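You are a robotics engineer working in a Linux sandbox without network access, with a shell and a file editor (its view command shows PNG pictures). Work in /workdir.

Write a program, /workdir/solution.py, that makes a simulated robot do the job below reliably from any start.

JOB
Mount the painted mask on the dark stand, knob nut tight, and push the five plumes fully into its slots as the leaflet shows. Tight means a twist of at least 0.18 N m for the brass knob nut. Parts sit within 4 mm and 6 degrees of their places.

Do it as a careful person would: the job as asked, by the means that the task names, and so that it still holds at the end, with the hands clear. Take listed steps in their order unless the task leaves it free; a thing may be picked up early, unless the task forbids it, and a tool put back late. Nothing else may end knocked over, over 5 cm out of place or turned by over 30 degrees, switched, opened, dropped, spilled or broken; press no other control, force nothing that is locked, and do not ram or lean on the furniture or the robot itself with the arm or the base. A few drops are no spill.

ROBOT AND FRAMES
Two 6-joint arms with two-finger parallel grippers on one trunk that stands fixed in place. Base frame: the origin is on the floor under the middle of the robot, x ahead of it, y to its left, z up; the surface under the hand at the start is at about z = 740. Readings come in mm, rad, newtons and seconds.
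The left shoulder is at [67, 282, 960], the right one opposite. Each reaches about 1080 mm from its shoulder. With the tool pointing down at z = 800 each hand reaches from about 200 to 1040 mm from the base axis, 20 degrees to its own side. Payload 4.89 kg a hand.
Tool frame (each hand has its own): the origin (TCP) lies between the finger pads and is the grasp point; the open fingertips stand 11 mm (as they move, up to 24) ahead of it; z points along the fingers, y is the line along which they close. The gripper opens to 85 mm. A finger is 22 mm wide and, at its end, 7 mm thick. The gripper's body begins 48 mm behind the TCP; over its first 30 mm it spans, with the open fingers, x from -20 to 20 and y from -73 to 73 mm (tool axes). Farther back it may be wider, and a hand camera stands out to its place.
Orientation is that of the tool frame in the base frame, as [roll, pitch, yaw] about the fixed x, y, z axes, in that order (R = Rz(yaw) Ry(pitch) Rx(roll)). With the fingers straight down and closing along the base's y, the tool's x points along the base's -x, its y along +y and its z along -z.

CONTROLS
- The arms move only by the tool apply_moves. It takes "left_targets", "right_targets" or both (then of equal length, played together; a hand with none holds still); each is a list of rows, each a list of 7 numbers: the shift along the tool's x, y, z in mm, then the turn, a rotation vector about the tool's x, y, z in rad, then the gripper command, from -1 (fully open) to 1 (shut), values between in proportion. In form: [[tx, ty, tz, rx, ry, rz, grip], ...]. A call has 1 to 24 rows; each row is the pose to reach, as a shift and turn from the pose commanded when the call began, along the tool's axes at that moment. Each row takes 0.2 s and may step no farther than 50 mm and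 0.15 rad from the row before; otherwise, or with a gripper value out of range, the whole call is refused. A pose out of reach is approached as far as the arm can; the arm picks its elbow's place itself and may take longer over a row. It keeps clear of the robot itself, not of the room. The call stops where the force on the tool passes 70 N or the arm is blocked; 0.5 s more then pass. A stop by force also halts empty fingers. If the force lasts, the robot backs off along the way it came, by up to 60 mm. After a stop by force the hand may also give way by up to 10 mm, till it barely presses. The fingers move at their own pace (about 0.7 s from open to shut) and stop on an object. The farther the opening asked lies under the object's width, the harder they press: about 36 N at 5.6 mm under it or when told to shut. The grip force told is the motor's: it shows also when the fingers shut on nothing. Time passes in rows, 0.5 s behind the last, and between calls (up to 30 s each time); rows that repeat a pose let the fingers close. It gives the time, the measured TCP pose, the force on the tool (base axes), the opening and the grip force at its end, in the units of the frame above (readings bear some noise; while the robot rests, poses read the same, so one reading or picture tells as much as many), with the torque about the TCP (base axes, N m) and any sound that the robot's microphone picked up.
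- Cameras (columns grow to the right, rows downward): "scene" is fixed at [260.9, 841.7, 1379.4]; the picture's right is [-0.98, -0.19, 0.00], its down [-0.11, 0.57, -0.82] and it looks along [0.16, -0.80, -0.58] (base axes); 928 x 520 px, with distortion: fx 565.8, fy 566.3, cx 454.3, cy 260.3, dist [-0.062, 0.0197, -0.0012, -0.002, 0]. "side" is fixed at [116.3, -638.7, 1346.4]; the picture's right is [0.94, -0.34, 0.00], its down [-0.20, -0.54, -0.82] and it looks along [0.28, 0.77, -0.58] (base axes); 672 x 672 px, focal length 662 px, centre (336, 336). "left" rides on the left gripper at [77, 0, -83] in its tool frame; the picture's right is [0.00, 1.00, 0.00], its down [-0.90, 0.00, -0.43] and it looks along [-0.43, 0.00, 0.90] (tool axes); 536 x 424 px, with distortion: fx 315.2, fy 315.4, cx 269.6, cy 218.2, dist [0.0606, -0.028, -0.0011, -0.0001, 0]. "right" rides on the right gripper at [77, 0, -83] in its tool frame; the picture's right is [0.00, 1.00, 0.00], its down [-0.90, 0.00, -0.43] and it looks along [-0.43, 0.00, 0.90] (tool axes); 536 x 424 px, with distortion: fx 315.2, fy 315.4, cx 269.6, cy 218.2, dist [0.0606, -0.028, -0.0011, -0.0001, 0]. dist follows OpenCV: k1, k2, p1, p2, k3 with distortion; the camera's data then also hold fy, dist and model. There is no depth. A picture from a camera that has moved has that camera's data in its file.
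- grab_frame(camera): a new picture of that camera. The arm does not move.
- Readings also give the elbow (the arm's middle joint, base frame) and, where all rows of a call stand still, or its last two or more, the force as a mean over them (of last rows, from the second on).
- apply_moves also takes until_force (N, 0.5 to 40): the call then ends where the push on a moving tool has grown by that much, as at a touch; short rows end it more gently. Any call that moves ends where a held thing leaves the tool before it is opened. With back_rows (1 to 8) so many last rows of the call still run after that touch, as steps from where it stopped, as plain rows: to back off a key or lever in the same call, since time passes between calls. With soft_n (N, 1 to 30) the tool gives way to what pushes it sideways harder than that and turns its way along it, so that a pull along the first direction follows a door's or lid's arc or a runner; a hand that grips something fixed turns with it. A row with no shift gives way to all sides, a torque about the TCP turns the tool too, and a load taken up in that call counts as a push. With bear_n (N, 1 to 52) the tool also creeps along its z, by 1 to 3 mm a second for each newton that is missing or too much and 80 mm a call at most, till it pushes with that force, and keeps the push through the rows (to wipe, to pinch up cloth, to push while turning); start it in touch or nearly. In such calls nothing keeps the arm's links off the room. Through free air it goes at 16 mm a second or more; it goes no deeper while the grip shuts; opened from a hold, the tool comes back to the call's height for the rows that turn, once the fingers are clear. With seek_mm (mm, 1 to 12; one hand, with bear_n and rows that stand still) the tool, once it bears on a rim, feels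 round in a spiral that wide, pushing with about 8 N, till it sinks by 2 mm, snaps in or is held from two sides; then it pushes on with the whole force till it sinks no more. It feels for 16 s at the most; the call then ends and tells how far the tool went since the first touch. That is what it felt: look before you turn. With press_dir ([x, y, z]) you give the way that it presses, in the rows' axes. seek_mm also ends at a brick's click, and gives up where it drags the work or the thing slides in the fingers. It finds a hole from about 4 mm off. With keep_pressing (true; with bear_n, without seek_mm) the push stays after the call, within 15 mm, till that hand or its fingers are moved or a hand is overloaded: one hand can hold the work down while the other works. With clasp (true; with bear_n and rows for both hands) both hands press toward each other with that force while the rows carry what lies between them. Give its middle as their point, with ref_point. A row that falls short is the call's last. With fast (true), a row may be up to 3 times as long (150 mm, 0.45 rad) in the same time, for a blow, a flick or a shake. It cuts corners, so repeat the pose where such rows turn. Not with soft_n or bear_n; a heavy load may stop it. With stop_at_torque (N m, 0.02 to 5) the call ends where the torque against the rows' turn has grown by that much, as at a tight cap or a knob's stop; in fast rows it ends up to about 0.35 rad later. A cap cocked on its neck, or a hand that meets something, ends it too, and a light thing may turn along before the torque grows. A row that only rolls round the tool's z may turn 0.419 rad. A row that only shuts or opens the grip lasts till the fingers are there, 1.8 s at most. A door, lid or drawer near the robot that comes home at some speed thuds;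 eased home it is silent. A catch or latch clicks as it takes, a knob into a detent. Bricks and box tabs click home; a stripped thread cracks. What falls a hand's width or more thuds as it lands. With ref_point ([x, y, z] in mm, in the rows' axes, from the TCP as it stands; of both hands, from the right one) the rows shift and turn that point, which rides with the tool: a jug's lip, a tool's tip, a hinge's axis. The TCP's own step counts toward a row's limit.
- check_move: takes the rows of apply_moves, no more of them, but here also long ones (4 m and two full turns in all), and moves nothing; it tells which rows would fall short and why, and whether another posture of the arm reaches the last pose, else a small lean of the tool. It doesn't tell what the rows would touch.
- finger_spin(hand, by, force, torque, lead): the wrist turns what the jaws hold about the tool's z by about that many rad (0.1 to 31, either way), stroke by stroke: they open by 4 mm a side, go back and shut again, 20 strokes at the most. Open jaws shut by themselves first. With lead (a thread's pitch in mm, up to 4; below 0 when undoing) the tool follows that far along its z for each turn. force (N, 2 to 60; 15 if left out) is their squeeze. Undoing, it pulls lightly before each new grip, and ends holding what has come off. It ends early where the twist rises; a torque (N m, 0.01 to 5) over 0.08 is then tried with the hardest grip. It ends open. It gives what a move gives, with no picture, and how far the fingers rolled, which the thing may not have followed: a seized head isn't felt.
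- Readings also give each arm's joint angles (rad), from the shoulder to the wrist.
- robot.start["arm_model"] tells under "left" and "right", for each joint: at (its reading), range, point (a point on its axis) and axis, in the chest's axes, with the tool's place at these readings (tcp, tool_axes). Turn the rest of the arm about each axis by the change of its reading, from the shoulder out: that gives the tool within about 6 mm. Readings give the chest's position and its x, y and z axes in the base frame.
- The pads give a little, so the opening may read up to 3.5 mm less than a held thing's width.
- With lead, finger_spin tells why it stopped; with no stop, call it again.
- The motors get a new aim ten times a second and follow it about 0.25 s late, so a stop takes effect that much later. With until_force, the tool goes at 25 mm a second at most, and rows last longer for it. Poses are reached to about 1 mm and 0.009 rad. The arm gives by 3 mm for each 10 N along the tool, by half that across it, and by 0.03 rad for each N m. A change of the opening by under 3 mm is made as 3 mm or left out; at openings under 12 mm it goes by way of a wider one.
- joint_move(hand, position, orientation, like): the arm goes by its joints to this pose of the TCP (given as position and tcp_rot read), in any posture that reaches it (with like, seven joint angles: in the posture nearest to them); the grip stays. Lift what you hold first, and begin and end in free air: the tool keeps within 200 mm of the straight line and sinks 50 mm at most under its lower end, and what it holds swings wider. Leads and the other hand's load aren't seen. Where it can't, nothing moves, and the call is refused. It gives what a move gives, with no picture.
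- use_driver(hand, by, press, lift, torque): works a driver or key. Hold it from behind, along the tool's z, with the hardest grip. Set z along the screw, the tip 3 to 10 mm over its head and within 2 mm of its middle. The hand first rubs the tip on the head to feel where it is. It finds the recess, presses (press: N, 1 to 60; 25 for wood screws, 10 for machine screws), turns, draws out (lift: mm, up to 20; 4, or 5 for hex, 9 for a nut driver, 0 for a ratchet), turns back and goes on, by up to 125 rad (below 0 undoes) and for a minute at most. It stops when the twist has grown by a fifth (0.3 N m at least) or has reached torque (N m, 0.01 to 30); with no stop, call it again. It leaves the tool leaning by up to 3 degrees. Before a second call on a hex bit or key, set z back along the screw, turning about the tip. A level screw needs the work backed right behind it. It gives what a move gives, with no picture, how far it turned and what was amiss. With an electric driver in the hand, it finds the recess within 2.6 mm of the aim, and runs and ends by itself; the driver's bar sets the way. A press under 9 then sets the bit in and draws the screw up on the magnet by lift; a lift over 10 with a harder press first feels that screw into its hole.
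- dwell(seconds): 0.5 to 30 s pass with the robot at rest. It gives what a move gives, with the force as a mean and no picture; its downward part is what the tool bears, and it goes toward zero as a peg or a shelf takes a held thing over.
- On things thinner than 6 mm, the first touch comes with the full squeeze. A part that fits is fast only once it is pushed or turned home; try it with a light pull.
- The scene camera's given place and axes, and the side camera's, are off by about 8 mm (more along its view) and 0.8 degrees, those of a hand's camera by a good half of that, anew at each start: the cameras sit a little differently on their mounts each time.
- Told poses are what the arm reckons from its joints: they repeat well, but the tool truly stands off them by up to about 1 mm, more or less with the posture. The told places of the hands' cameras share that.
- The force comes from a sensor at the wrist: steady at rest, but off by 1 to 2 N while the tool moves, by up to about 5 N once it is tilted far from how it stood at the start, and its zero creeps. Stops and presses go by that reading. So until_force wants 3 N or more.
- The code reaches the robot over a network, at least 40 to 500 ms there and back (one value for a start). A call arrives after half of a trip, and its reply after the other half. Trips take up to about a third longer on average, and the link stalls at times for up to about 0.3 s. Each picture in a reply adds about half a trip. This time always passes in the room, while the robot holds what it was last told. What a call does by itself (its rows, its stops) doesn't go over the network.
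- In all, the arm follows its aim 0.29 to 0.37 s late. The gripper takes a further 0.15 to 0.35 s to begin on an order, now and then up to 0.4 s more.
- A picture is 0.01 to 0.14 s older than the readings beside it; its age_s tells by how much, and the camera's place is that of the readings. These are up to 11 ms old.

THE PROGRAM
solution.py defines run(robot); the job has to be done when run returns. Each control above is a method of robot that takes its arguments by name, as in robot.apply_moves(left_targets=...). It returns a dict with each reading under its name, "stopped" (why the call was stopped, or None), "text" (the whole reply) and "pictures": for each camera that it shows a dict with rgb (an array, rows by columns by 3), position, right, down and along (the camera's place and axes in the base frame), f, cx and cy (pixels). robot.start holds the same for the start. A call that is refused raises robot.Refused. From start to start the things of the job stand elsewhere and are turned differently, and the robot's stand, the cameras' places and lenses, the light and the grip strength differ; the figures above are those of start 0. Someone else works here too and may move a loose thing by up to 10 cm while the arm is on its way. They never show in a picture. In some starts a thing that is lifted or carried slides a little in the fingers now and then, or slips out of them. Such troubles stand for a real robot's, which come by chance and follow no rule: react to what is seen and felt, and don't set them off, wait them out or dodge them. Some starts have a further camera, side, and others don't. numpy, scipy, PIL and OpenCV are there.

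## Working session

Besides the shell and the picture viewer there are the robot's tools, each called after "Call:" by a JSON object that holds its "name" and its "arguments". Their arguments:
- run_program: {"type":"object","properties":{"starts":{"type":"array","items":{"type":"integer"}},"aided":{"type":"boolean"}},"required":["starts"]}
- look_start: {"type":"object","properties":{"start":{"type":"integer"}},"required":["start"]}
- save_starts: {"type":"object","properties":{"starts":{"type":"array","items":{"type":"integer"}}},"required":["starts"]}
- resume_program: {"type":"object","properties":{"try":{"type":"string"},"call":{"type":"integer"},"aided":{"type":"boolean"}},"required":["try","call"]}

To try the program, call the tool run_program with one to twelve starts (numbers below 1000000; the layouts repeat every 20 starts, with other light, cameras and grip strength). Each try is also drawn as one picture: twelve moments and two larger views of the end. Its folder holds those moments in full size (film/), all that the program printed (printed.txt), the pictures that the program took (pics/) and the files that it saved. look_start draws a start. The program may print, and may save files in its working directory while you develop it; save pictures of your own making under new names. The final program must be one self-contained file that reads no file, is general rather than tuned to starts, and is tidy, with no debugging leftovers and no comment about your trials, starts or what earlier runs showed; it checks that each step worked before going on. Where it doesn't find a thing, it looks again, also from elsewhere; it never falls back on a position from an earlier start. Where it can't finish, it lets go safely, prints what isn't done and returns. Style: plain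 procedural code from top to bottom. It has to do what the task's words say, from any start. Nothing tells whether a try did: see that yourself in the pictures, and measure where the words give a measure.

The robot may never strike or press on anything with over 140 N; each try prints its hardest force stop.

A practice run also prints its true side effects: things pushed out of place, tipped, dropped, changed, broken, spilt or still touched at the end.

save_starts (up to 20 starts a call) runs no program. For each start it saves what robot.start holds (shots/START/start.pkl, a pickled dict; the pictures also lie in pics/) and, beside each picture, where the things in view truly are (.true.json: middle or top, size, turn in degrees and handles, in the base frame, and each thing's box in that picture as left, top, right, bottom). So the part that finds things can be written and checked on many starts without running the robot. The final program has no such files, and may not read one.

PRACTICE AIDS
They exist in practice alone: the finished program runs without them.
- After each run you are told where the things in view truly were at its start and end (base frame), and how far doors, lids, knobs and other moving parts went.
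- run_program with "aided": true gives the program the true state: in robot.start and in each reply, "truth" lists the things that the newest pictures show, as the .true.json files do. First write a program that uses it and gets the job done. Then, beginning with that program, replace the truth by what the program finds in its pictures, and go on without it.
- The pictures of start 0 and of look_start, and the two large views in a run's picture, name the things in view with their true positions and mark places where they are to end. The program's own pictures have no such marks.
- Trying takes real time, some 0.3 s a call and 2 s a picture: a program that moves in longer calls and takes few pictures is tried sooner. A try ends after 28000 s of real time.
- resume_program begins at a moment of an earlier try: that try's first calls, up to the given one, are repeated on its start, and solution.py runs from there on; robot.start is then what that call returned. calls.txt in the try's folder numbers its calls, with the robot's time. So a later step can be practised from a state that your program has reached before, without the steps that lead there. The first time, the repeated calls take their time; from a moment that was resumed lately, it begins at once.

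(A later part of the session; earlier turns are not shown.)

```bash
cd /workdir && mkdir -p dev && cat > dev/ls_truth.py <<'E'
import json,glob,pickle,numpy as np
for s in range(20):
    d=pickle.load(open(f'shots/{s}/start.pkl','rb'))
    th={}
    for f in glob.glob(f'shots/{s}/pics/*.true.json'):
        for t in json.load(open(f))['things']:
            th[(t['name'],tuple(t['centre']))]=t
    print('== start',s,'L',d['left_position'],'R',d['right_position'],'chest',d['chest position'], {c:(p['rgb'].shape[:2],round(p['f'])) for c,p in d['pictures'].items()}, 'scene',d['pictures']['scene']['position'])
    for k in sorted(th):
        t=th[k]; print('   ',t['name'],t['centre'],t['size'],'yaw',t['yaw'],'tilt',t['tilt'],t['foot_top_z'])
E
python3 dev/ls_truth.py | cut -c1-220
```

```text
== start 0 L [612.8, 312.5, 1103.0] R [528.2, -188.2, 1021.5] chest [0.0, -0.0, 959.9] {'scene': ((520, 928), 566), 'right': ((424, 536), 315), 'left': ((424, 536), 315), 'side': ((672, 672), 662)} scene [ 260.9  841.7 1
    brass knob nut [359.0, 261.0, 758.0] [28.0, 28.0, 19.0] yaw -2.0 tilt 0 [749.0, 768.0]
    dark mask stand [439.0, 160.0, 821.0] [124.0, 124.0, 144.0] yaw -90.0 tilt 0 [749.0, 893.0]
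    painted festival mask [402.0, 395.0, 818.0] [190.0, 90.0, 94.0] yaw -90.0 tilt 1 [769.0, 866.0]
    pale mask rest [417.0, 395.0, 801.0] [100.0, 92.0, 105.0] yaw -90.0 tilt 0 [749.0, 854.0]
    pink plume [308.0, -277.0, 744.0] [33.0, 12.0, 128.0] yaw 93.0 tilt 93 [735.0, 754.0]
    pink plume [326.0, 141.0, 753.0] [33.0, 12.0, 128.0] yaw -123.0 tilt 93 [744.0, 763.0]
    plume holder [395.0, -95.0, 762.0] [236.0, 70.0, 26.0] yaw -90.0 tilt 0 [749.0, 775.0]
    plume leaflet [727.0, 164.0, 873.0] [420.0, 193.0, 265.0] yaw -92.0 tilt 0 [740.0, 1005.0]
    plume project board [404.0, 160.0, 744.0] [800.0, 320.0, 9.0] yaw -90.0 tilt 0 [740.0, 749.0]
    purple plume [339.0, 63.0, 753.0] [33.0, 12.0, 140.0] yaw -84.0 tilt 93 [744.0, 763.0]
    yellow plume [291.0, 66.0, 754.0] [33.0, 12.0, 114.0] yaw -4.0 tilt 93 [744.0, 764.0]
    yellow plume [343.0, -134.0, 754.0] [33.0, 12.0, 114.0] yaw -3.0 tilt 94 [744.0, 763.0]
== start 1 L [625.3, 319.0, 1089.2] R [566.2, -199.3, 1041.1] chest [-0.0, -0.1, 960.1] {'scene': ((520, 928), 667), 'right': ((424, 536), 315), 'left': ((424, 536), 315), 'side': ((672, 672), 923)} scene [ 235.9  854.1 
    brass knob nut [347.0, 256.0, 758.0] [28.0, 28.0, 19.0] yaw 57.0 tilt 0 [749.0, 768.0]
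    dark mask stand [482.0, 130.0, 821.0] [124.0, 124.0, 144.0] yaw 50.0 tilt 0 [749.0, 893.0]
    painted festival mask [484.0, 371.0, 818.0] [190.0, 90.0, 94.0] yaw -88.0 tilt 1 [769.0, 866.0]
    pale mask rest [500.0, 372.0, 801.0] [100.0, 92.0, 105.0] yaw -88.0 tilt 0 [749.0, 854.0]
    pink plume [577.0, 20.0, 753.0] [33.0, 12.0, 128.0] yaw -29.0 tilt 93 [744.0, 763.0]
    pink plume [579.0, -127.0, 753.0] [33.0, 12.0, 128.0] yaw 151.0 tilt 93 [744.0, 763.0]
    plume holder [496.0, -119.0, 762.0] [236.0, 70.0, 26.0] yaw -88.0 tilt 0 [749.0, 775.0]
    plume leaflet [807.0, 222.0, 873.0] [420.0, 193.0, 265.0] yaw -95.0 tilt 0 [740.0, 1005.0]
    plume project board [495.0, 136.0, 744.0] [800.0, 320.0, 9.0] yaw -88.0 tilt 0 [740.0, 749.0]
    purple plume [554.0, 73.0, 753.0] [33.0, 12.0, 140.0] yaw -29.0 tilt 93 [744.0, 763.0]
    yellow plume [345.0, 84.0, 750.0] [33.0, 12.0, 114.0] yaw 61.0 tilt 90 [744.0, 756.0]
    yellow plume [429.0, -141.0, 754.0] [33.0, 12.0, 114.0] yaw -31.0 tilt 94 [744.0, 763.0]
== start 2 L [519.8, 209.2, 1058.8] R [567.5, -196.0, 1039.8] chest [0.0, 0.1, 960.0] {'scene': ((520, 928), 601), 'right': ((424, 536), 315), 'left': ((424, 536), 315), 'side': ((672, 672), 741)} scene [ 164.8 -335.2 16
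    brass knob nut [389.0, 301.0, 758.0] [28.0, 28.0, 19.0] yaw 156.0 tilt 0 [749.0, 768.0]
    dark mask stand [417.0, 177.0, 821.0] [124.0, 124.0, 144.0] yaw -108.0 tilt 0 [749.0, 893.0]
    painted festival mask [456.0, 453.0, 818.0] [190.0, 90.0, 94.0] yaw -92.0 tilt 1 [769.0, 866.0]
    pale mask rest [472.0, 452.0, 801.0] [100.0, 92.0, 105.0] yaw -92.0 tilt 0 [749.0, 854.0]
    pink plume [373.0, -102.0, 753.0] [33.0, 12.0, 128.0] yaw -177.0 tilt 93 [744.0, 763.0]
    pink plume [520.0, -101.0, 763.0] [33.0, 12.0, 128.0] yaw -142.0 tilt 81 [736.0, 789.0]
    plume holder [427.0, -36.0, 762.0] [236.0, 70.0, 26.0] yaw -92.0 tilt 0 [749.0, 775.0]
    plume leaflet [754.0, 141.0, 873.0] [420.0, 193.0, 265.0] yaw -86.0 tilt 0 [740.0, 1005.0]
    plume project board [448.0, 218.0, 744.0] [800.0, 320.0, 9.0] yaw -92.0 tilt 0 [740.0, 749.0]
    purple plume [345.0, -161.0, 752.0] [33.0, 12.0, 140.0] yaw 41.0 tilt 95 [738.0, 766.0]
    yellow plume [331.0, -58.0, 754.0] [33.0, 12.0, 114.0] yaw -34.0 tilt 94 [744.0, 763.0]
    yellow plume [404.0, -3.0, 776.0] [33.0, 12.0, 114.0] yaw 120.0 tilt 90 [770.0, 782.0]
== start 3 L [695.3, 389.2, 1020.4] R [631.5, -184.2, 1006.3] chest [0.0, -0.1, 960.1] {'scene': ((520, 928), 608), 'right': ((424, 536), 315), 'left': ((424, 536), 315), 'side': ((672, 672), 693)} scene [ 122.   864.8 1
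    brass knob nut [309.0, 428.0, 758.0] [28.0, 28.0, 19.0] yaw 78.0 tilt 0 [749.0, 768.0]
    dark mask stand [494.0, 188.0, 821.0] [124.0, 124.0, 144.0] yaw 85.0 tilt 0 [749.0, 893.0]
    painted festival mask [439.0, 453.0, 818.0] [190.0, 90.0, 94.0] yaw -88.0 tilt 1 [769.0, 866.0]
    pale mask rest [454.0, 454.0, 801.0] [100.0, 92.0, 105.0] yaw -88.0 tilt 0 [749.0, 854.0]
    pink plume [315.0, 239.0, 753.0] [33.0, 12.0, 128.0] yaw 31.0 tilt 93 [744.0, 763.0]
    pink plume [355.0, -78.0, 753.0] [33.0, 12.0, 128.0] yaw -33.0 tilt 93 [744.0, 763.0]
    plume holder [448.0, -37.0, 762.0] [236.0, 70.0, 26.0] yaw -88.0 tilt 0 [749.0, 775.0]
    plume leaflet [775.0, 140.0, 873.0] [420.0, 193.0, 265.0] yaw -86.0 tilt 0 [740.0, 1005.0]
    plume project board [449.0, 218.0, 744.0] [800.0, 320.0, 9.0] yaw -88.0 tilt 0 [740.0, 749.0]
    purple plume [370.0, 76.0, 753.0] [33.0, 12.0, 140.0] yaw -159.0 tilt 93 [744.0, 763.0]
    yellow plume [339.0, -20.0, 754.0] [33.0, 12.0, 114.0] yaw 119.0 tilt 94 [744.0, 763.0]
    yellow plume [402.0, -170.0, 754.0] [33.0, 12.0, 114.0] yaw -120.0 tilt 94 [744.0, 763.0]
== start 4 L [566.2, 449.7, 1015.0] R [542.8, -139.7, 1063.3] chest [0.1, 0.2, 960.0] {'scene': ((520, 928), 518), 'right': ((424, 536), 315), 'left': ((424, 536), 315), 'side': ((672, 672), 730)} scene [ 223.2 -667.2 13
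    brass knob nut [315.0, 320.0, 758.0] [28.0, 28.0, 19.0] yaw 148.0 tilt 0 [749.0, 768.0]
    dark mask stand [484.0, 185.0, 821.0] [124.0, 124.0, 144.0] yaw -88.0 tilt 0 [749.0, 893.0]
    painted festival mask [438.0, 419.0, 818.0] [190.0, 90.0, 94.0] yaw -88.0 tilt 1 [769.0, 866.0]
    pale mask rest [454.0, 419.0, 801.0] [100.0, 92.0, 105.0] yaw -88.0 tilt 0 [749.0, 854.0]
    pink plume [345.0, 137.0, 754.0] [33.0, 12.0, 128.0] yaw -75.0 tilt 92 [745.0, 764.0]
    pink plume [397.0, 77.0, 753.0] [33.0, 12.0, 128.0] yaw -74.0 tilt 93 [744.0, 763.0]
    plume holder [448.0, -71.0, 762.0] [236.0, 70.0, 26.0] yaw -88.0 tilt 0 [749.0, 775.0]
    plume leaflet [765.0, 96.0, 873.0] [420.0, 193.0, 265.0] yaw -88.0 tilt 0 [740.0, 1005.0]
    plume project board [449.0, 184.0, 744.0] [800.0, 320.0, 9.0] yaw -88.0 tilt 0 [740.0, 749.0]
    purple plume [320.0, 54.0, 753.0] [33.0, 12.0, 140.0] yaw -122.0 tilt 94 [740.0, 765.0]
    yellow plume [345.0, 156.0, 754.0] [33.0, 12.0, 114.0] yaw -6.0 tilt 94 [743.0, 765.0]
    yellow plume [403.0, -271.0, 745.0] [33.0, 12.0, 114.0] yaw 30.0 tilt 94 [735.0, 754.0]
== start 5 L [603.3, 352.1, 1069.4] R [550.6, -106.3, 1058.2] chest [0.1, -0.2, 960.1] {'scene': ((520, 928), 529), 'right': ((424, 536), 315), 'left': ((424, 536), 315), 'side': ((672, 672), 738)} scene [ 917.1  299.2 1
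    brass knob nut [405.0, 227.0, 758.0] [28.0, 28.0, 19.0] yaw 71.0 tilt 0 [749.0, 768.0]
    dark mask stand [449.0, 108.0, 821.0] [124.0, 124.0, 144.0] yaw 22.0 tilt 0 [749.0, 893.0]
    painted festival mask [459.0, 350.0, 818.0] [190.0, 90.0, 94.0] yaw -91.0 tilt 1 [769.0, 866.0]
    pale mask rest [475.0, 349.0, 801.0] [100.0, 92.0, 105.0] yaw -91.0 tilt 0 [749.0, 854.0]
    pink plume [352.0, -131.0, 753.0] [33.0, 12.0, 128.0] yaw -134.0 tilt 93 [744.0, 763.0]
    pink plume [375.0, -255.0, 752.0] [33.0, 12.0, 128.0] yaw 6.0 tilt 95 [741.0, 764.0]
    plume holder [441.0, -140.0, 762.0] [236.0, 70.0, 26.0] yaw -91.0 tilt 0 [749.0, 775.0]
    plume leaflet [766.0, 90.0, 873.0] [420.0, 193.0, 265.0] yaw -95.0 tilt 0 [740.0, 1005.0]
    plume project board [456.0, 115.0, 744.0] [800.0, 320.0, 9.0] yaw -91.0 tilt 0 [740.0, 749.0]
    purple plume [301.0, 3.0, 750.0] [33.0, 12.0, 140.0] yaw 45.0 tilt 90 [744.0, 756.0]
    yellow plume [297.0, 151.0, 750.0] [33.0, 12.0, 114.0] yaw 65.0 tilt 84 [737.0, 763.0]
    yellow plume [322.0, -43.0, 754.0] [33.0, 12.0, 114.0] yaw -152.0 tilt 92 [746.0, 762.0]
== start 6 L [603.6, 277.0, 1066.0] R [603.0, -203.9, 1106.4] chest [-0.1, -0.2, 960.0] {'scene': ((520, 928), 671), 'right': ((424, 536), 315), 'left': ((424, 536), 315), 'side': ((672, 672), 819)} scene [ -87.3  906.1 
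    brass knob nut [300.0, 269.0, 758.0] [28.0, 28.0, 19.0] yaw 146.0 tilt 0 [749.0, 768.0]
    dark mask stand [378.0, 107.0, 821.0] [124.0, 124.0, 144.0] yaw -37.0 tilt 0 [749.0, 893.0]
    painted festival mask [453.0, 356.0, 818.0] [190.0, 90.0, 94.0] yaw -90.0 tilt 1 [769.0, 866.0]
    pale mask rest [468.0, 356.0, 801.0] [100.0, 92.0, 105.0] yaw -90.0 tilt 0 [749.0, 854.0]
    pink plume [332.0, -85.0, 753.0] [33.0, 12.0, 128.0] yaw 109.0 tilt 93 [744.0, 763.0]
    pink plume [359.0, -164.0, 753.0] [33.0, 12.0, 128.0] yaw 2.0 tilt 93 [744.0, 763.0]
    plume holder [447.0, -134.0, 762.0] [236.0, 70.0, 26.0] yaw -90.0 tilt 0 [749.0, 775.0]
    plume leaflet [764.0, 232.0, 873.0] [420.0, 193.0, 265.0] yaw -87.0 tilt 0 [740.0, 1005.0]
    plume project board [456.0, 121.0, 744.0] [800.0, 320.0, 9.0] yaw -90.0 tilt 0 [740.0, 749.0]
    purple plume [386.0, -15.0, 753.0] [33.0, 12.0, 140.0] yaw 131.0 tilt 93 [744.0, 763.0]
    yellow plume [407.0, -66.0, 762.0] [33.0, 12.0, 114.0] yaw -93.0 tilt 80 [736.0, 788.0]
    yellow plume [548.0, -57.0, 754.0] [33.0, 12.0, 114.0] yaw -58.0 tilt 94 [744.0, 763.0]
== start 7 L [661.7, 220.0, 1049.9] R [495.6, -261.9, 1055.3] chest [0.1, -0.1, 959.9] {'scene': ((520, 928), 548), 'right': ((424, 536), 315), 'left': ((424, 536), 315), 'side': ((672, 672), 713)} scene [  89.5 -791.  1
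    brass knob nut [340.0, 373.0, 758.0] [28.0, 28.0, 19.0] yaw -8.0 tilt 0 [749.0, 768.0]
    dark mask stand [429.0, 60.0, 821.0] [124.0, 124.0, 144.0] yaw -92.0 tilt 0 [749.0, 893.0]
    painted festival mask [399.0, 296.0, 818.0] [190.0, 90.0, 94.0] yaw -92.0 tilt 1 [769.0, 866.0]
    pale mask rest [414.0, 296.0, 801.0] [100.0, 92.0, 105.0] yaw -92.0 tilt 0 [749.0, 854.0]
    pink plume [299.0, -232.0, 753.0] [33.0, 12.0, 128.0] yaw 36.0 tilt 93 [744.0, 763.0]
    pink plume [336.0, -16.0, 753.0] [33.0, 12.0, 128.0] yaw -114.0 tilt 93 [744.0, 763.0]
    plume holder [377.0, -193.0, 762.0] [236.0, 70.0, 26.0] yaw -92.0 tilt 0 [749.0, 775.0]
    plume leaflet [714.0, 108.0, 873.0] [420.0, 193.0, 265.0] yaw -86.0 tilt 0 [740.0, 1005.0]
    plume project board [394.0, 61.0, 744.0] [800.0, 320.0, 9.0] yaw -92.0 tilt 0 [740.0, 749.0]
    purple plume [377.0, -404.0, 744.0] [33.0, 12.0, 140.0] yaw 58.0 tilt 93 [735.0, 754.0]
    yellow plume [245.0, -21.0, 752.0] [33.0, 12.0, 114.0] yaw -129.0 tilt 98 [737.0, 768.0]
    yellow plume [322.0, 36.0, 754.0] [33.0, 12.0, 114.0] yaw 45.0 tilt 94 [744.0, 763.0]
== start 8 L [551.6, 242.6, 1067.0] R [668.9, -281.2, 999.1] chest [0.1, -0.1, 960.0] {'scene': ((520, 928), 671), 'right': ((424, 536), 315), 'left': ((424, 536), 315), 'side': ((672, 672), 923)} scene [-103.6  704.1 14
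    brass knob nut [494.0, 298.0, 758.0] [28.0, 28.0, 19.0] yaw 73.0 tilt 0 [749.0, 768.0]
    dark mask stand [481.0, 168.0, 821.0] [124.0, 124.0, 144.0] yaw -172.0 tilt 0 [749.0, 893.0]
    painted festival mask [484.0, 416.0, 818.0] [190.0, 90.0, 94.0] yaw -88.0 tilt 1 [769.0, 866.0]
    pale mask rest [499.0, 417.0, 801.0] [100.0, 92.0, 105.0] yaw -88.0 tilt 0 [749.0, 854.0]
    pink plume [509.0, -207.0, 753.0] [33.0, 12.0, 128.0] yaw -87.0 tilt 93 [744.0, 763.0]
    pink plume [517.0, 69.0, 753.0] [33.0, 12.0, 128.0] yaw -93.0 tilt 93 [744.0, 763.0]
    plume holder [496.0, -74.0, 762.0] [236.0, 70.0, 26.0] yaw -88.0 tilt 0 [749.0, 775.0]
    plume leaflet [818.0, 76.0, 873.0] [420.0, 193.0, 265.0] yaw -88.0 tilt 0 [740.0, 1005.0]
    plume project board [495.0, 182.0, 744.0] [800.0, 320.0, 9.0] yaw -88.0 tilt 0 [740.0, 749.0]
    purple plume [449.0, -92.0, 770.0] [33.0, 12.0, 140.0] yaw -35.0 tilt 75 [740.0, 800.0]
    purple ribbon reel [515.0, -600.0, 748.0] [52.0, 52.0, 16.0] yaw -90.0 tilt 0 [740.0, 756.0]
    yellow plume [345.0, 80.0, 750.0] [33.0, 12.0, 114.0] yaw 47.0 tilt 90 [744.0, 756.0]
    yellow plume [428.0, -85.0, 754.0] [33.0, 12.0, 114.0] yaw -145.0 tilt 94 [744.0, 763.0]
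== start 9 L [548.0, 120.4, 1035.4] R [603.0, -408.7, 1049.8] chest [-0.1, 0.0, 959.9] {'scene': ((520, 928), 652), 'right': ((424, 536), 315), 'left': ((424, 536), 315), 'side': ((672, 672), 923)} scene [   8.1  772.8 1
    brass knob nut [291.0, 441.0, 758.0] [28.0, 28.0, 19.0] yaw -16.0 tilt 0 [749.0, 768.0]
    dark mask stand [289.0, 160.0, 821.0] [124.0, 124.0, 144.0] yaw -68.0 tilt 0 [749.0, 893.0]
    painted festival mask [386.0, 399.0, 818.0] [190.0, 90.0, 94.0] yaw -91.0 tilt 1 [769.0, 866.0]
    pale mask rest [402.0, 399.0, 801.0] [100.0, 92.0, 105.0] yaw -91.0 tilt 0 [749.0, 854.0]
    pink plume [316.0, -72.0, 754.0] [33.0, 12.0, 128.0] yaw -168.0 tilt 93 [743.0, 764.0]
    pink plume [405.0, 125.0, 753.0] [33.0, 12.0, 128.0] yaw -24.0 tilt 93 [744.0, 763.0]
    plume holder [371.0, -90.0, 762.0] [236.0, 70.0, 26.0] yaw -91.0 tilt 0 [749.0, 775.0]
    plume leaflet [690.0, 85.0, 873.0] [420.0, 193.0, 265.0] yaw -90.0 tilt 0 [740.0, 1005.0]
    plume project board [384.0, 164.0, 744.0] [800.0, 320.0, 9.0] yaw -91.0 tilt 0 [740.0, 749.0]
    purple plume [501.0, -266.0, 744.0] [33.0, 12.0, 140.0] yaw 90.0 tilt 93 [735.0, 754.0]
    purple ribbon reel [415.0, -600.0, 748.0] [52.0, 52.0, 16.0] yaw -90.0 tilt 0 [740.0, 756.0]
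    yellow plume [303.0, -95.0, 754.0] [33.0, 12.0, 114.0] yaw -180.0 tilt 94 [743.0, 764.0]
    yellow plume [317.0, -191.0, 753.0] [33.0, 12.0, 114.0] yaw 1.0 tilt 94 [743.0, 763.0]
== start 10 L [547.9, 322.2, 1057.5] R [506.0, -241.2, 1075.8] chest [-0.0, -0.1, 960.1] {'scene': ((520, 928), 671), 'right': ((424, 536), 315), 'left': ((424, 536), 315), 'side': ((672, 672), 618)} scene [ 155.4 -620.7
    brass knob nut [342.0, 193.0, 758.0] [28.0, 28.0, 19.0] yaw -124.0 tilt 0 [749.0, 768.0]
    dark mask stand [472.0, 134.0, 821.0] [124.0, 124.0, 144.0] yaw -89.0 tilt 0 [749.0, 893.0]
    painted festival mask [430.0, 368.0, 818.0] [190.0, 90.0, 94.0] yaw -89.0 tilt 1 [769.0, 866.0]
    pale mask rest [446.0, 369.0, 801.0] [100.0, 92.0, 105.0] yaw -89.0 tilt 0 [749.0, 854.0]
    pink plume [293.0, -43.0, 753.0] [33.0, 12.0, 128.0] yaw 9.0 tilt 93 [744.0, 763.0]
    pink plume [344.0, -59.0, 753.0] [33.0, 12.0, 128.0] yaw -21.0 tilt 93 [744.0, 763.0]
    plume holder [432.0, -122.0, 762.0] [236.0, 70.0, 26.0] yaw -89.0 tilt 0 [749.0, 775.0]
    plume leaflet [775.0, 140.0, 873.0] [420.0, 193.0, 265.0] yaw -75.0 tilt 0 [740.0, 1005.0]
    plume project board [437.0, 134.0, 744.0] [800.0, 320.0, 9.0] yaw -89.0 tilt 0 [740.0, 749.0]
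    purple plume [353.0, -162.0, 753.0] [33.0, 12.0, 140.0] yaw 153.0 tilt 93 [744.0, 763.0]
    yellow plume [371.0, 118.0, 754.0] [33.0, 12.0, 114.0] yaw -46.0 tilt 94 [744.0, 763.0]
    yellow plume [485.0, -137.0, 754.0] [33.0, 12.0, 114.0] yaw 173.0 tilt 94 [744.0, 763.0]
== start 11 L [525.5, 376.8, 1070.5] R [547.3, -120.5, 1051.8] chest [0.1, 0.0, 960.1] {'scene': ((520, 928), 671), 'right': ((424, 536), 315), 'left': ((424, 536), 315), 'side': ((672, 672), 732)} scene [ -57.6  999.3 1
    brass knob nut [324.0, 256.0, 758.0] [28.0, 28.0, 19.0] yaw 89.0 tilt 0 [749.0, 768.0]
    dark mask stand [403.0, 147.0, 821.0] [124.0, 124.0, 144.0] yaw 168.0 tilt 0 [749.0, 893.0]
    painted festival mask [462.0, 332.0, 818.0] [190.0, 90.0, 94.0] yaw -91.0 tilt 1 [769.0, 866.0]
    pale mask rest [478.0, 332.0, 801.0] [100.0, 92.0, 105.0] yaw -91.0 tilt 0 [749.0, 854.0]
    pink plume [389.0, -237.0, 753.0] [33.0, 12.0, 128.0] yaw -4.0 tilt 93 [744.0, 763.0]
    pink plume [401.0, -19.0, 753.0] [33.0, 12.0, 128.0] yaw -179.0 tilt 93 [744.0, 763.0]
    plume holder [444.0, -157.0, 762.0] [236.0, 70.0, 26.0] yaw -91.0 tilt 0 [749.0, 775.0]
    plume leaflet [785.0, 101.0, 873.0] [420.0, 193.0, 265.0] yaw -93.0 tilt 0 [740.0, 1005.0]
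    plume project board [459.0, 97.0, 744.0] [800.0, 320.0, 9.0] yaw -91.0 tilt 0 [740.0, 749.0]
    purple plume [351.0, 13.0, 753.0] [33.0, 12.0, 140.0] yaw -29.0 tilt 93 [744.0, 763.0]
    yellow plume [342.0, 78.0, 757.0] [33.0, 12.0, 114.0] yaw -97.0 tilt 87 [748.0, 767.0]
    yellow plume [358.0, -97.0, 754.0] [33.0, 12.0, 114.0] yaw -138.0 tilt 94 [744.0, 763.0]
== start 12 L [449.4, 422.5, 1016.9] R [553.7, -85.1, 1106.3] chest [0.1, 0.1, 960.0] {'scene': ((520, 928), 575), 'right': ((424, 536), 315), 'left': ((424, 536), 315), 'side': ((672, 672), 775)} scene [ 891.7  413.7 16
    brass knob nut [350.0, 353.0, 758.0] [28.0, 28.0, 19.0] yaw -111.0 tilt 0 [749.0, 768.0]
    dark mask stand [534.0, 168.0, 821.0] [124.0, 124.0, 144.0] yaw -89.0 tilt 0 [749.0, 893.0]
    painted festival mask [495.0, 403.0, 818.0] [190.0, 90.0, 94.0] yaw -89.0 tilt 1 [769.0, 866.0]
    pale mask rest [511.0, 403.0, 801.0] [100.0, 92.0, 105.0] yaw -89.0 tilt 0 [749.0, 854.0]
    pink plume [438.0, 117.0, 753.0] [33.0, 12.0, 128.0] yaw -136.0 tilt 93 [744.0, 763.0]
    pink plume [472.0, -341.0, 744.0] [33.0, 12.0, 128.0] yaw 3.0 tilt 93 [735.0, 754.0]
    plume holder [491.0, -87.0, 762.0] [236.0, 70.0, 26.0] yaw -89.0 tilt 0 [749.0, 775.0]
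    plume leaflet [834.0, 94.0, 873.0] [420.0, 193.0, 265.0] yaw -94.0 tilt 0 [740.0, 1005.0]
    plume project board [499.0, 168.0, 744.0] [800.0, 320.0, 9.0] yaw -89.0 tilt 0 [740.0, 749.0]
    purple plume [366.0, 128.0, 753.0] [33.0, 12.0, 140.0] yaw -148.0 tilt 93 [744.0, 763.0]
    yellow plume [385.0, 5.0, 754.0] [33.0, 12.0, 114.0] yaw -17.0 tilt 94 [744.0, 763.0]
    yellow plume [415.0, 217.0, 754.0] [33.0, 12.0, 114.0] yaw -23.0 tilt 94 [744.0, 763.0]
== start 13 L [462.5, 452.2, 1017.2] R [556.9, -64.2, 1070.4] chest [0.0, 0.1, 959.9] {'scene': ((520, 928), 626), 'right': ((424, 536), 315), 'left': ((424, 536), 315), 'side': ((672, 672), 799)} scene [ 846.4  461.4 15
    brass knob nut [318.0, 377.0, 758.0] [28.0, 28.0, 19.0] yaw 10.0 tilt 0 [749.0, 768.0]
    dark mask stand [436.0, 213.0, 821.0] [124.0, 124.0, 144.0] yaw -91.0 tilt 0 [749.0, 893.0]
    painted festival mask [403.0, 449.0, 818.0] [190.0, 90.0, 94.0] yaw -91.0 tilt 1 [769.0, 866.0]
    pale mask rest [418.0, 449.0, 801.0] [100.0, 92.0, 105.0] yaw -91.0 tilt 0 [749.0, 854.0]
    pink plume [326.0, -12.0, 753.0] [33.0, 12.0, 128.0] yaw -158.0 tilt 93 [744.0, 763.0]
    pink plume [497.0, -38.0, 753.0] [33.0, 12.0, 128.0] yaw -94.0 tilt 93 [744.0, 763.0]
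    plume holder [389.0, -41.0, 762.0] [236.0, 70.0, 26.0] yaw -91.0 tilt 0 [749.0, 775.0]
    plume leaflet [703.0, 68.0, 873.0] [420.0, 193.0, 265.0] yaw -85.0 tilt 0 [740.0, 1005.0]
    plume project board [401.0, 214.0, 744.0] [800.0, 320.0, 9.0] yaw -91.0 tilt 0 [740.0, 749.0]
    purple plume [432.0, 128.0, 753.0] [33.0, 12.0, 140.0] yaw -73.0 tilt 93 [744.0, 763.0]
    yellow plume [289.0, -75.0, 754.0] [33.0, 12.0, 114.0] yaw 157.0 tilt 94 [744.0, 763.0]
    yellow plume [291.0, 122.0, 754.0] [33.0, 12.0, 114.0] yaw 64.0 tilt 94 [744.0, 763.0]
== start 14 L [587.6, 261.7, 1028.9] R [607.4, -281.4, 1049.7] chest [0.0, 0.0, 959.9] {'scene': ((520, 928), 653), 'right': ((424, 536), 315), 'left': ((424, 536), 315), 'side': ((672, 672), 923)} scene [ 172.8  698.2 1
    brass knob nut [389.0, 308.0, 758.0] [28.0, 28.0, 19.0] yaw 88.0 tilt 0 [749.0, 768.0]
    dark mask stand [529.0, 55.0, 821.0] [124.0, 124.0, 144.0] yaw -92.0 tilt 0 [749.0, 893.0]
    painted festival mask [502.0, 291.0, 818.0] [190.0, 90.0, 94.0] yaw -92.0 tilt 1 [769.0, 866.0]
    pale mask rest [517.0, 290.0, 801.0] [100.0, 92.0, 105.0] yaw -92.0 tilt 0 [749.0, 854.0]
    pink plume [404.0, -54.0, 753.0] [33.0, 12.0, 128.0] yaw 98.0 tilt 93 [744.0, 763.0]
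    pink plume [421.0, -197.0, 753.0] [33.0, 12.0, 128.0] yaw -11.0 tilt 93 [744.0, 763.0]
    plume holder [473.0, -198.0, 762.0] [236.0, 70.0, 26.0] yaw -92.0 tilt 0 [749.0, 775.0]
    plume leaflet [825.0, 60.0, 873.0] [420.0, 193.0, 265.0] yaw -80.0 tilt 0 [740.0, 1005.0]
    plume project board [494.0, 56.0, 744.0] [800.0, 320.0, 9.0] yaw -92.0 tilt 0 [740.0, 749.0]
    purple plume [407.0, 6.0, 753.0] [33.0, 12.0, 140.0] yaw 98.0 tilt 93 [744.0, 763.0]
    yellow plume [354.0, -148.0, 753.0] [33.0, 12.0, 114.0] yaw -110.0 tilt 95 [742.0, 764.0]
    yellow plume [493.0, -43.0, 754.0] [33.0, 12.0, 114.0] yaw 126.0 tilt 94 [744.0, 763.0]
== start 15 L [548.8, 113.5, 1015.1] R [505.7, -439.5, 1080.1] chest [-0.0, -0.1, 960.1] {'scene': ((520, 928), 644), 'right': ((424, 536), 315), 'left': ((424, 536), 315), 'side': ((672, 672), 923)} scene [ 207.8  771.5
    blue gem packet [320.0, -595.0, 748.0] [72.0, 44.0, 16.0] yaw -84.0 tilt 0 [740.0, 756.0]
    brass knob nut [439.0, 163.0, 758.0] [28.0, 28.0, 19.0] yaw -97.0 tilt 0 [749.0, 768.0]
    dark mask stand [286.0, 146.0, 821.0] [124.0, 124.0, 144.0] yaw 75.0 tilt 0 [749.0, 893.0]
    painted festival mask [403.0, 375.0, 818.0] [190.0, 90.0, 94.0] yaw -90.0 tilt 1 [769.0, 866.0]
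    pale mask rest [419.0, 375.0, 801.0] [100.0, 92.0, 105.0] yaw -90.0 tilt 0 [749.0, 854.0]
    pink plume [336.0, -220.0, 753.0] [33.0, 12.0, 128.0] yaw -168.0 tilt 93 [744.0, 763.0]
    pink plume [368.0, -66.0, 776.0] [33.0, 12.0, 128.0] yaw 123.0 tilt 90 [770.0, 782.0]
    plume holder [395.0, -115.0, 762.0] [236.0, 70.0, 26.0] yaw -90.0 tilt 0 [749.0, 775.0]
    plume leaflet [731.0, 84.0, 873.0] [420.0, 193.0, 265.0] yaw -89.0 tilt 0 [740.0, 1005.0]
    plume project board [405.0, 140.0, 744.0] [800.0, 320.0, 9.0] yaw -90.0 tilt 0 [740.0, 749.0]
    purple plume [295.0, -212.0, 753.0] [33.0, 12.0, 140.0] yaw 2.0 tilt 93 [743.0, 763.0]
    purple ribbon reel [415.0, -600.0, 748.0] [52.0, 52.0, 16.0] yaw -90.0 tilt 0 [740.0, 756.0]
    yellow plume [355.0, -257.0, 765.0] [33.0, 12.0, 114.0] yaw -52.0 tilt 76 [741.0, 790.0]
    yellow plume [356.0, -322.0, 745.0] [33.0, 12.0, 114.0] yaw -37.0 tilt 94 [735.0, 754.0]
== start 16 L [547.7, 304.8, 1099.0] R [582.1, -117.5, 1063.7] chest [0.1, 0.1, 960.0] {'scene': ((520, 928), 630), 'right': ((424, 536), 315), 'left': ((424, 536), 315), 'side': ((672, 672), 923)} scene [  90.7  798.5 1
    brass knob nut [312.0, 305.0, 758.0] [28.0, 28.0, 19.0] yaw 60.0 tilt 0 [749.0, 768.0]
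    dark mask stand [435.0, 123.0, 821.0] [124.0, 124.0, 144.0] yaw -19.0 tilt 0 [749.0, 893.0]
    painted festival mask [437.0, 401.0, 818.0] [190.0, 90.0, 94.0] yaw -88.0 tilt 1 [769.0, 866.0]
    pale mask rest [452.0, 402.0, 801.0] [100.0, 92.0, 105.0] yaw -88.0 tilt 0 [749.0, 854.0]
    pink plume [316.0, 88.0, 753.0] [33.0, 12.0, 128.0] yaw -40.0 tilt 93 [743.0, 763.0]
    pink plume [425.0, -95.0, 776.0] [33.0, 12.0, 128.0] yaw 132.0 tilt 90 [770.0, 782.0]
    plume holder [444.0, -89.0, 762.0] [236.0, 70.0, 26.0] yaw -88.0 tilt 0 [749.0, 775.0]
    plume leaflet [750.0, 241.0, 873.0] [420.0, 193.0, 265.0] yaw -87.0 tilt 0 [740.0, 1005.0]
    plume project board [446.0, 167.0, 744.0] [800.0, 320.0, 9.0] yaw -88.0 tilt 0 [740.0, 749.0]
    purple plume [351.0, -21.0, 753.0] [33.0, 12.0, 140.0] yaw -8.0 tilt 93 [744.0, 763.0]
    yellow plume [308.0, 234.0, 754.0] [33.0, 12.0, 114.0] yaw 37.0 tilt 94 [744.0, 763.0]
    yellow plume [527.0, -148.0, 754.0] [33.0, 12.0, 114.0] yaw -34.0 tilt 94 [744.0, 763.0]
== start 17 L [605.5, 109.9, 1056.0] R [585.0, -394.6, 1017.6] chest [0.1, -0.1, 959.9] {'scene': ((520, 928), 539), 'right': ((424, 536), 315), 'left': ((424, 536), 315), 'side': ((672, 672), 604)} scene [ 859.8  -43.4 
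    brass knob nut [255.0, 132.0, 758.0] [28.0, 28.0, 19.0] yaw 133.0 tilt 0 [749.0, 768.0]
    dark mask stand [402.0, 54.0, 821.0] [124.0, 124.0, 144.0] yaw 57.0 tilt 0 [749.0, 893.0]
    painted festival mask [408.0, 317.0, 818.0] [190.0, 90.0, 94.0] yaw -91.0 tilt 1 [769.0, 866.0]
    pale mask rest [423.0, 317.0, 801.0] [100.0, 92.0, 105.0] yaw -91.0 tilt 0 [749.0, 854.0]
    pink plume [289.0, -73.0, 753.0] [33.0, 12.0, 128.0] yaw -61.0 tilt 93 [744.0, 763.0]
    pink plume [299.0, -223.0, 753.0] [33.0, 12.0, 128.0] yaw -164.0 tilt 93 [744.0, 763.0]
    plume holder [389.0, -173.0, 762.0] [236.0, 70.0, 26.0] yaw -91.0 tilt 0 [749.0, 775.0]
    plume leaflet [731.0, 134.0, 873.0] [420.0, 193.0, 265.0] yaw -97.0 tilt 0 [740.0, 1005.0]
    plume project board [404.0, 82.0, 744.0] [800.0, 320.0, 9.0] yaw -91.0 tilt 0 [740.0, 749.0]
    purple plume [299.0, -124.0, 763.0] [33.0, 12.0, 140.0] yaw -43.0 tilt 81 [737.0, 790.0]
    purple ribbon reel [415.0, -650.0, 748.0] [52.0, 52.0, 16.0] yaw -90.0 tilt 0 [740.0, 756.0]
    yellow plume [229.0, 4.0, 748.0] [33.0, 12.0, 114.0] yaw -168.0 tilt 88 [738.0, 758.0]
    yellow plume [399.0, -303.0, 769.0] [33.0, 12.0, 114.0] yaw 6.0 tilt 60 [734.0, 804.0]
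== start 18 L [490.4, 423.6, 1041.9] R [560.4, -9.3, 1034.7] chest [-0.1, -0.1, 960.0] {'scene': ((520, 928), 671), 'right': ((424, 536), 315), 'left': ((424, 536), 315), 'side': ((672, 672), 705)} scene [  24.2  874.2 1
    brass knob nut [248.0, 365.0, 758.0] [28.0, 28.0, 19.0] yaw -17.0 tilt 0 [749.0, 768.0]
    dark mask stand [300.0, 182.0, 821.0] [124.0, 124.0, 144.0] yaw -35.0 tilt 0 [749.0, 893.0]
    painted festival mask [399.0, 430.0, 818.0] [190.0, 90.0, 94.0] yaw -91.0 tilt 1 [769.0, 866.0]
    pale mask rest [414.0, 430.0, 801.0] [100.0, 92.0, 105.0] yaw -91.0 tilt 0 [749.0, 854.0]
    pink plume [348.0, 113.0, 753.0] [33.0, 12.0, 128.0] yaw -35.0 tilt 93 [744.0, 763.0]
    pink plume [436.0, 66.0, 753.0] [33.0, 12.0, 128.0] yaw -178.0 tilt 93 [744.0, 763.0]
    plume holder [384.0, -60.0, 762.0] [236.0, 70.0, 26.0] yaw -91.0 tilt 0 [749.0, 775.0]
    plume leaflet [711.0, 119.0, 873.0] [420.0, 193.0, 265.0] yaw -96.0 tilt 0 [740.0, 1005.0]
    plume project board [397.0, 195.0, 744.0] [800.0, 320.0, 9.0] yaw -91.0 tilt 0 [740.0, 749.0]
    purple plume [500.0, -144.0, 753.0] [33.0, 12.0, 140.0] yaw 97.0 tilt 93 [743.0, 763.0]
    yellow plume [256.0, 25.0, 753.0] [33.0, 12.0, 114.0] yaw -65.0 tilt 96 [739.0, 766.0]
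    yellow plume [403.0, 290.0, 754.0] [33.0, 12.0, 114.0] yaw 0.0 tilt 94 [744.0, 763.0]
== start 19 L [560.1, 379.2, 1000.2] R [533.0, -173.6, 1047.2] chest [0.0, 0.1, 960.0] {'scene': ((520, 928), 497), 'right': ((424, 536), 315), 'left': ((424, 536), 315), 'side': ((672, 672), 923)} scene [ 218.9 -309.1 1
    brass knob nut [594.0, 175.0, 758.0] [28.0, 28.0, 19.0] yaw 70.0 tilt 0 [749.0, 768.0]
    dark mask stand [687.0, 169.0, 821.0] [124.0, 124.0, 144.0] yaw -91.0 tilt 0 [749.0, 893.0]
    painted festival mask [655.0, 404.0, 818.0] [190.0, 90.0, 94.0] yaw -91.0 tilt 1 [769.0, 866.0]
    pale mask rest [670.0, 404.0, 801.0] [100.0, 92.0, 105.0] yaw -91.0 tilt 0 [749.0, 854.0]
    pink plume [508.0, 65.0, 753.0] [33.0, 12.0, 128.0] yaw 164.0 tilt 93 [744.0, 763.0]
    pink plume [589.0, -50.0, 763.0] [33.0, 12.0, 128.0] yaw 93.0 tilt 81 [736.0, 789.0]
    plume holder [637.0, -85.0, 762.0] [236.0, 70.0, 26.0] yaw -91.0 tilt 0 [749.0, 775.0]
    plume project board [652.0, 169.0, 744.0] [800.0, 320.0, 9.0] yaw -91.0 tilt 0 [740.0, 749.0]
    purple plume [558.0, 97.0, 753.0] [33.0, 12.0, 140.0] yaw -166.0 tilt 93 [744.0, 763.0]
    yellow plume [532.0, 175.0, 754.0] [33.0, 12.0, 114.0] yaw -41.0 tilt 94 [744.0, 763.0]
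    yellow plume [546.0, -221.0, 751.0] [33.0, 12.0, 114.0] yaw -22.0 tilt 100 [735.0, 768.0]
```

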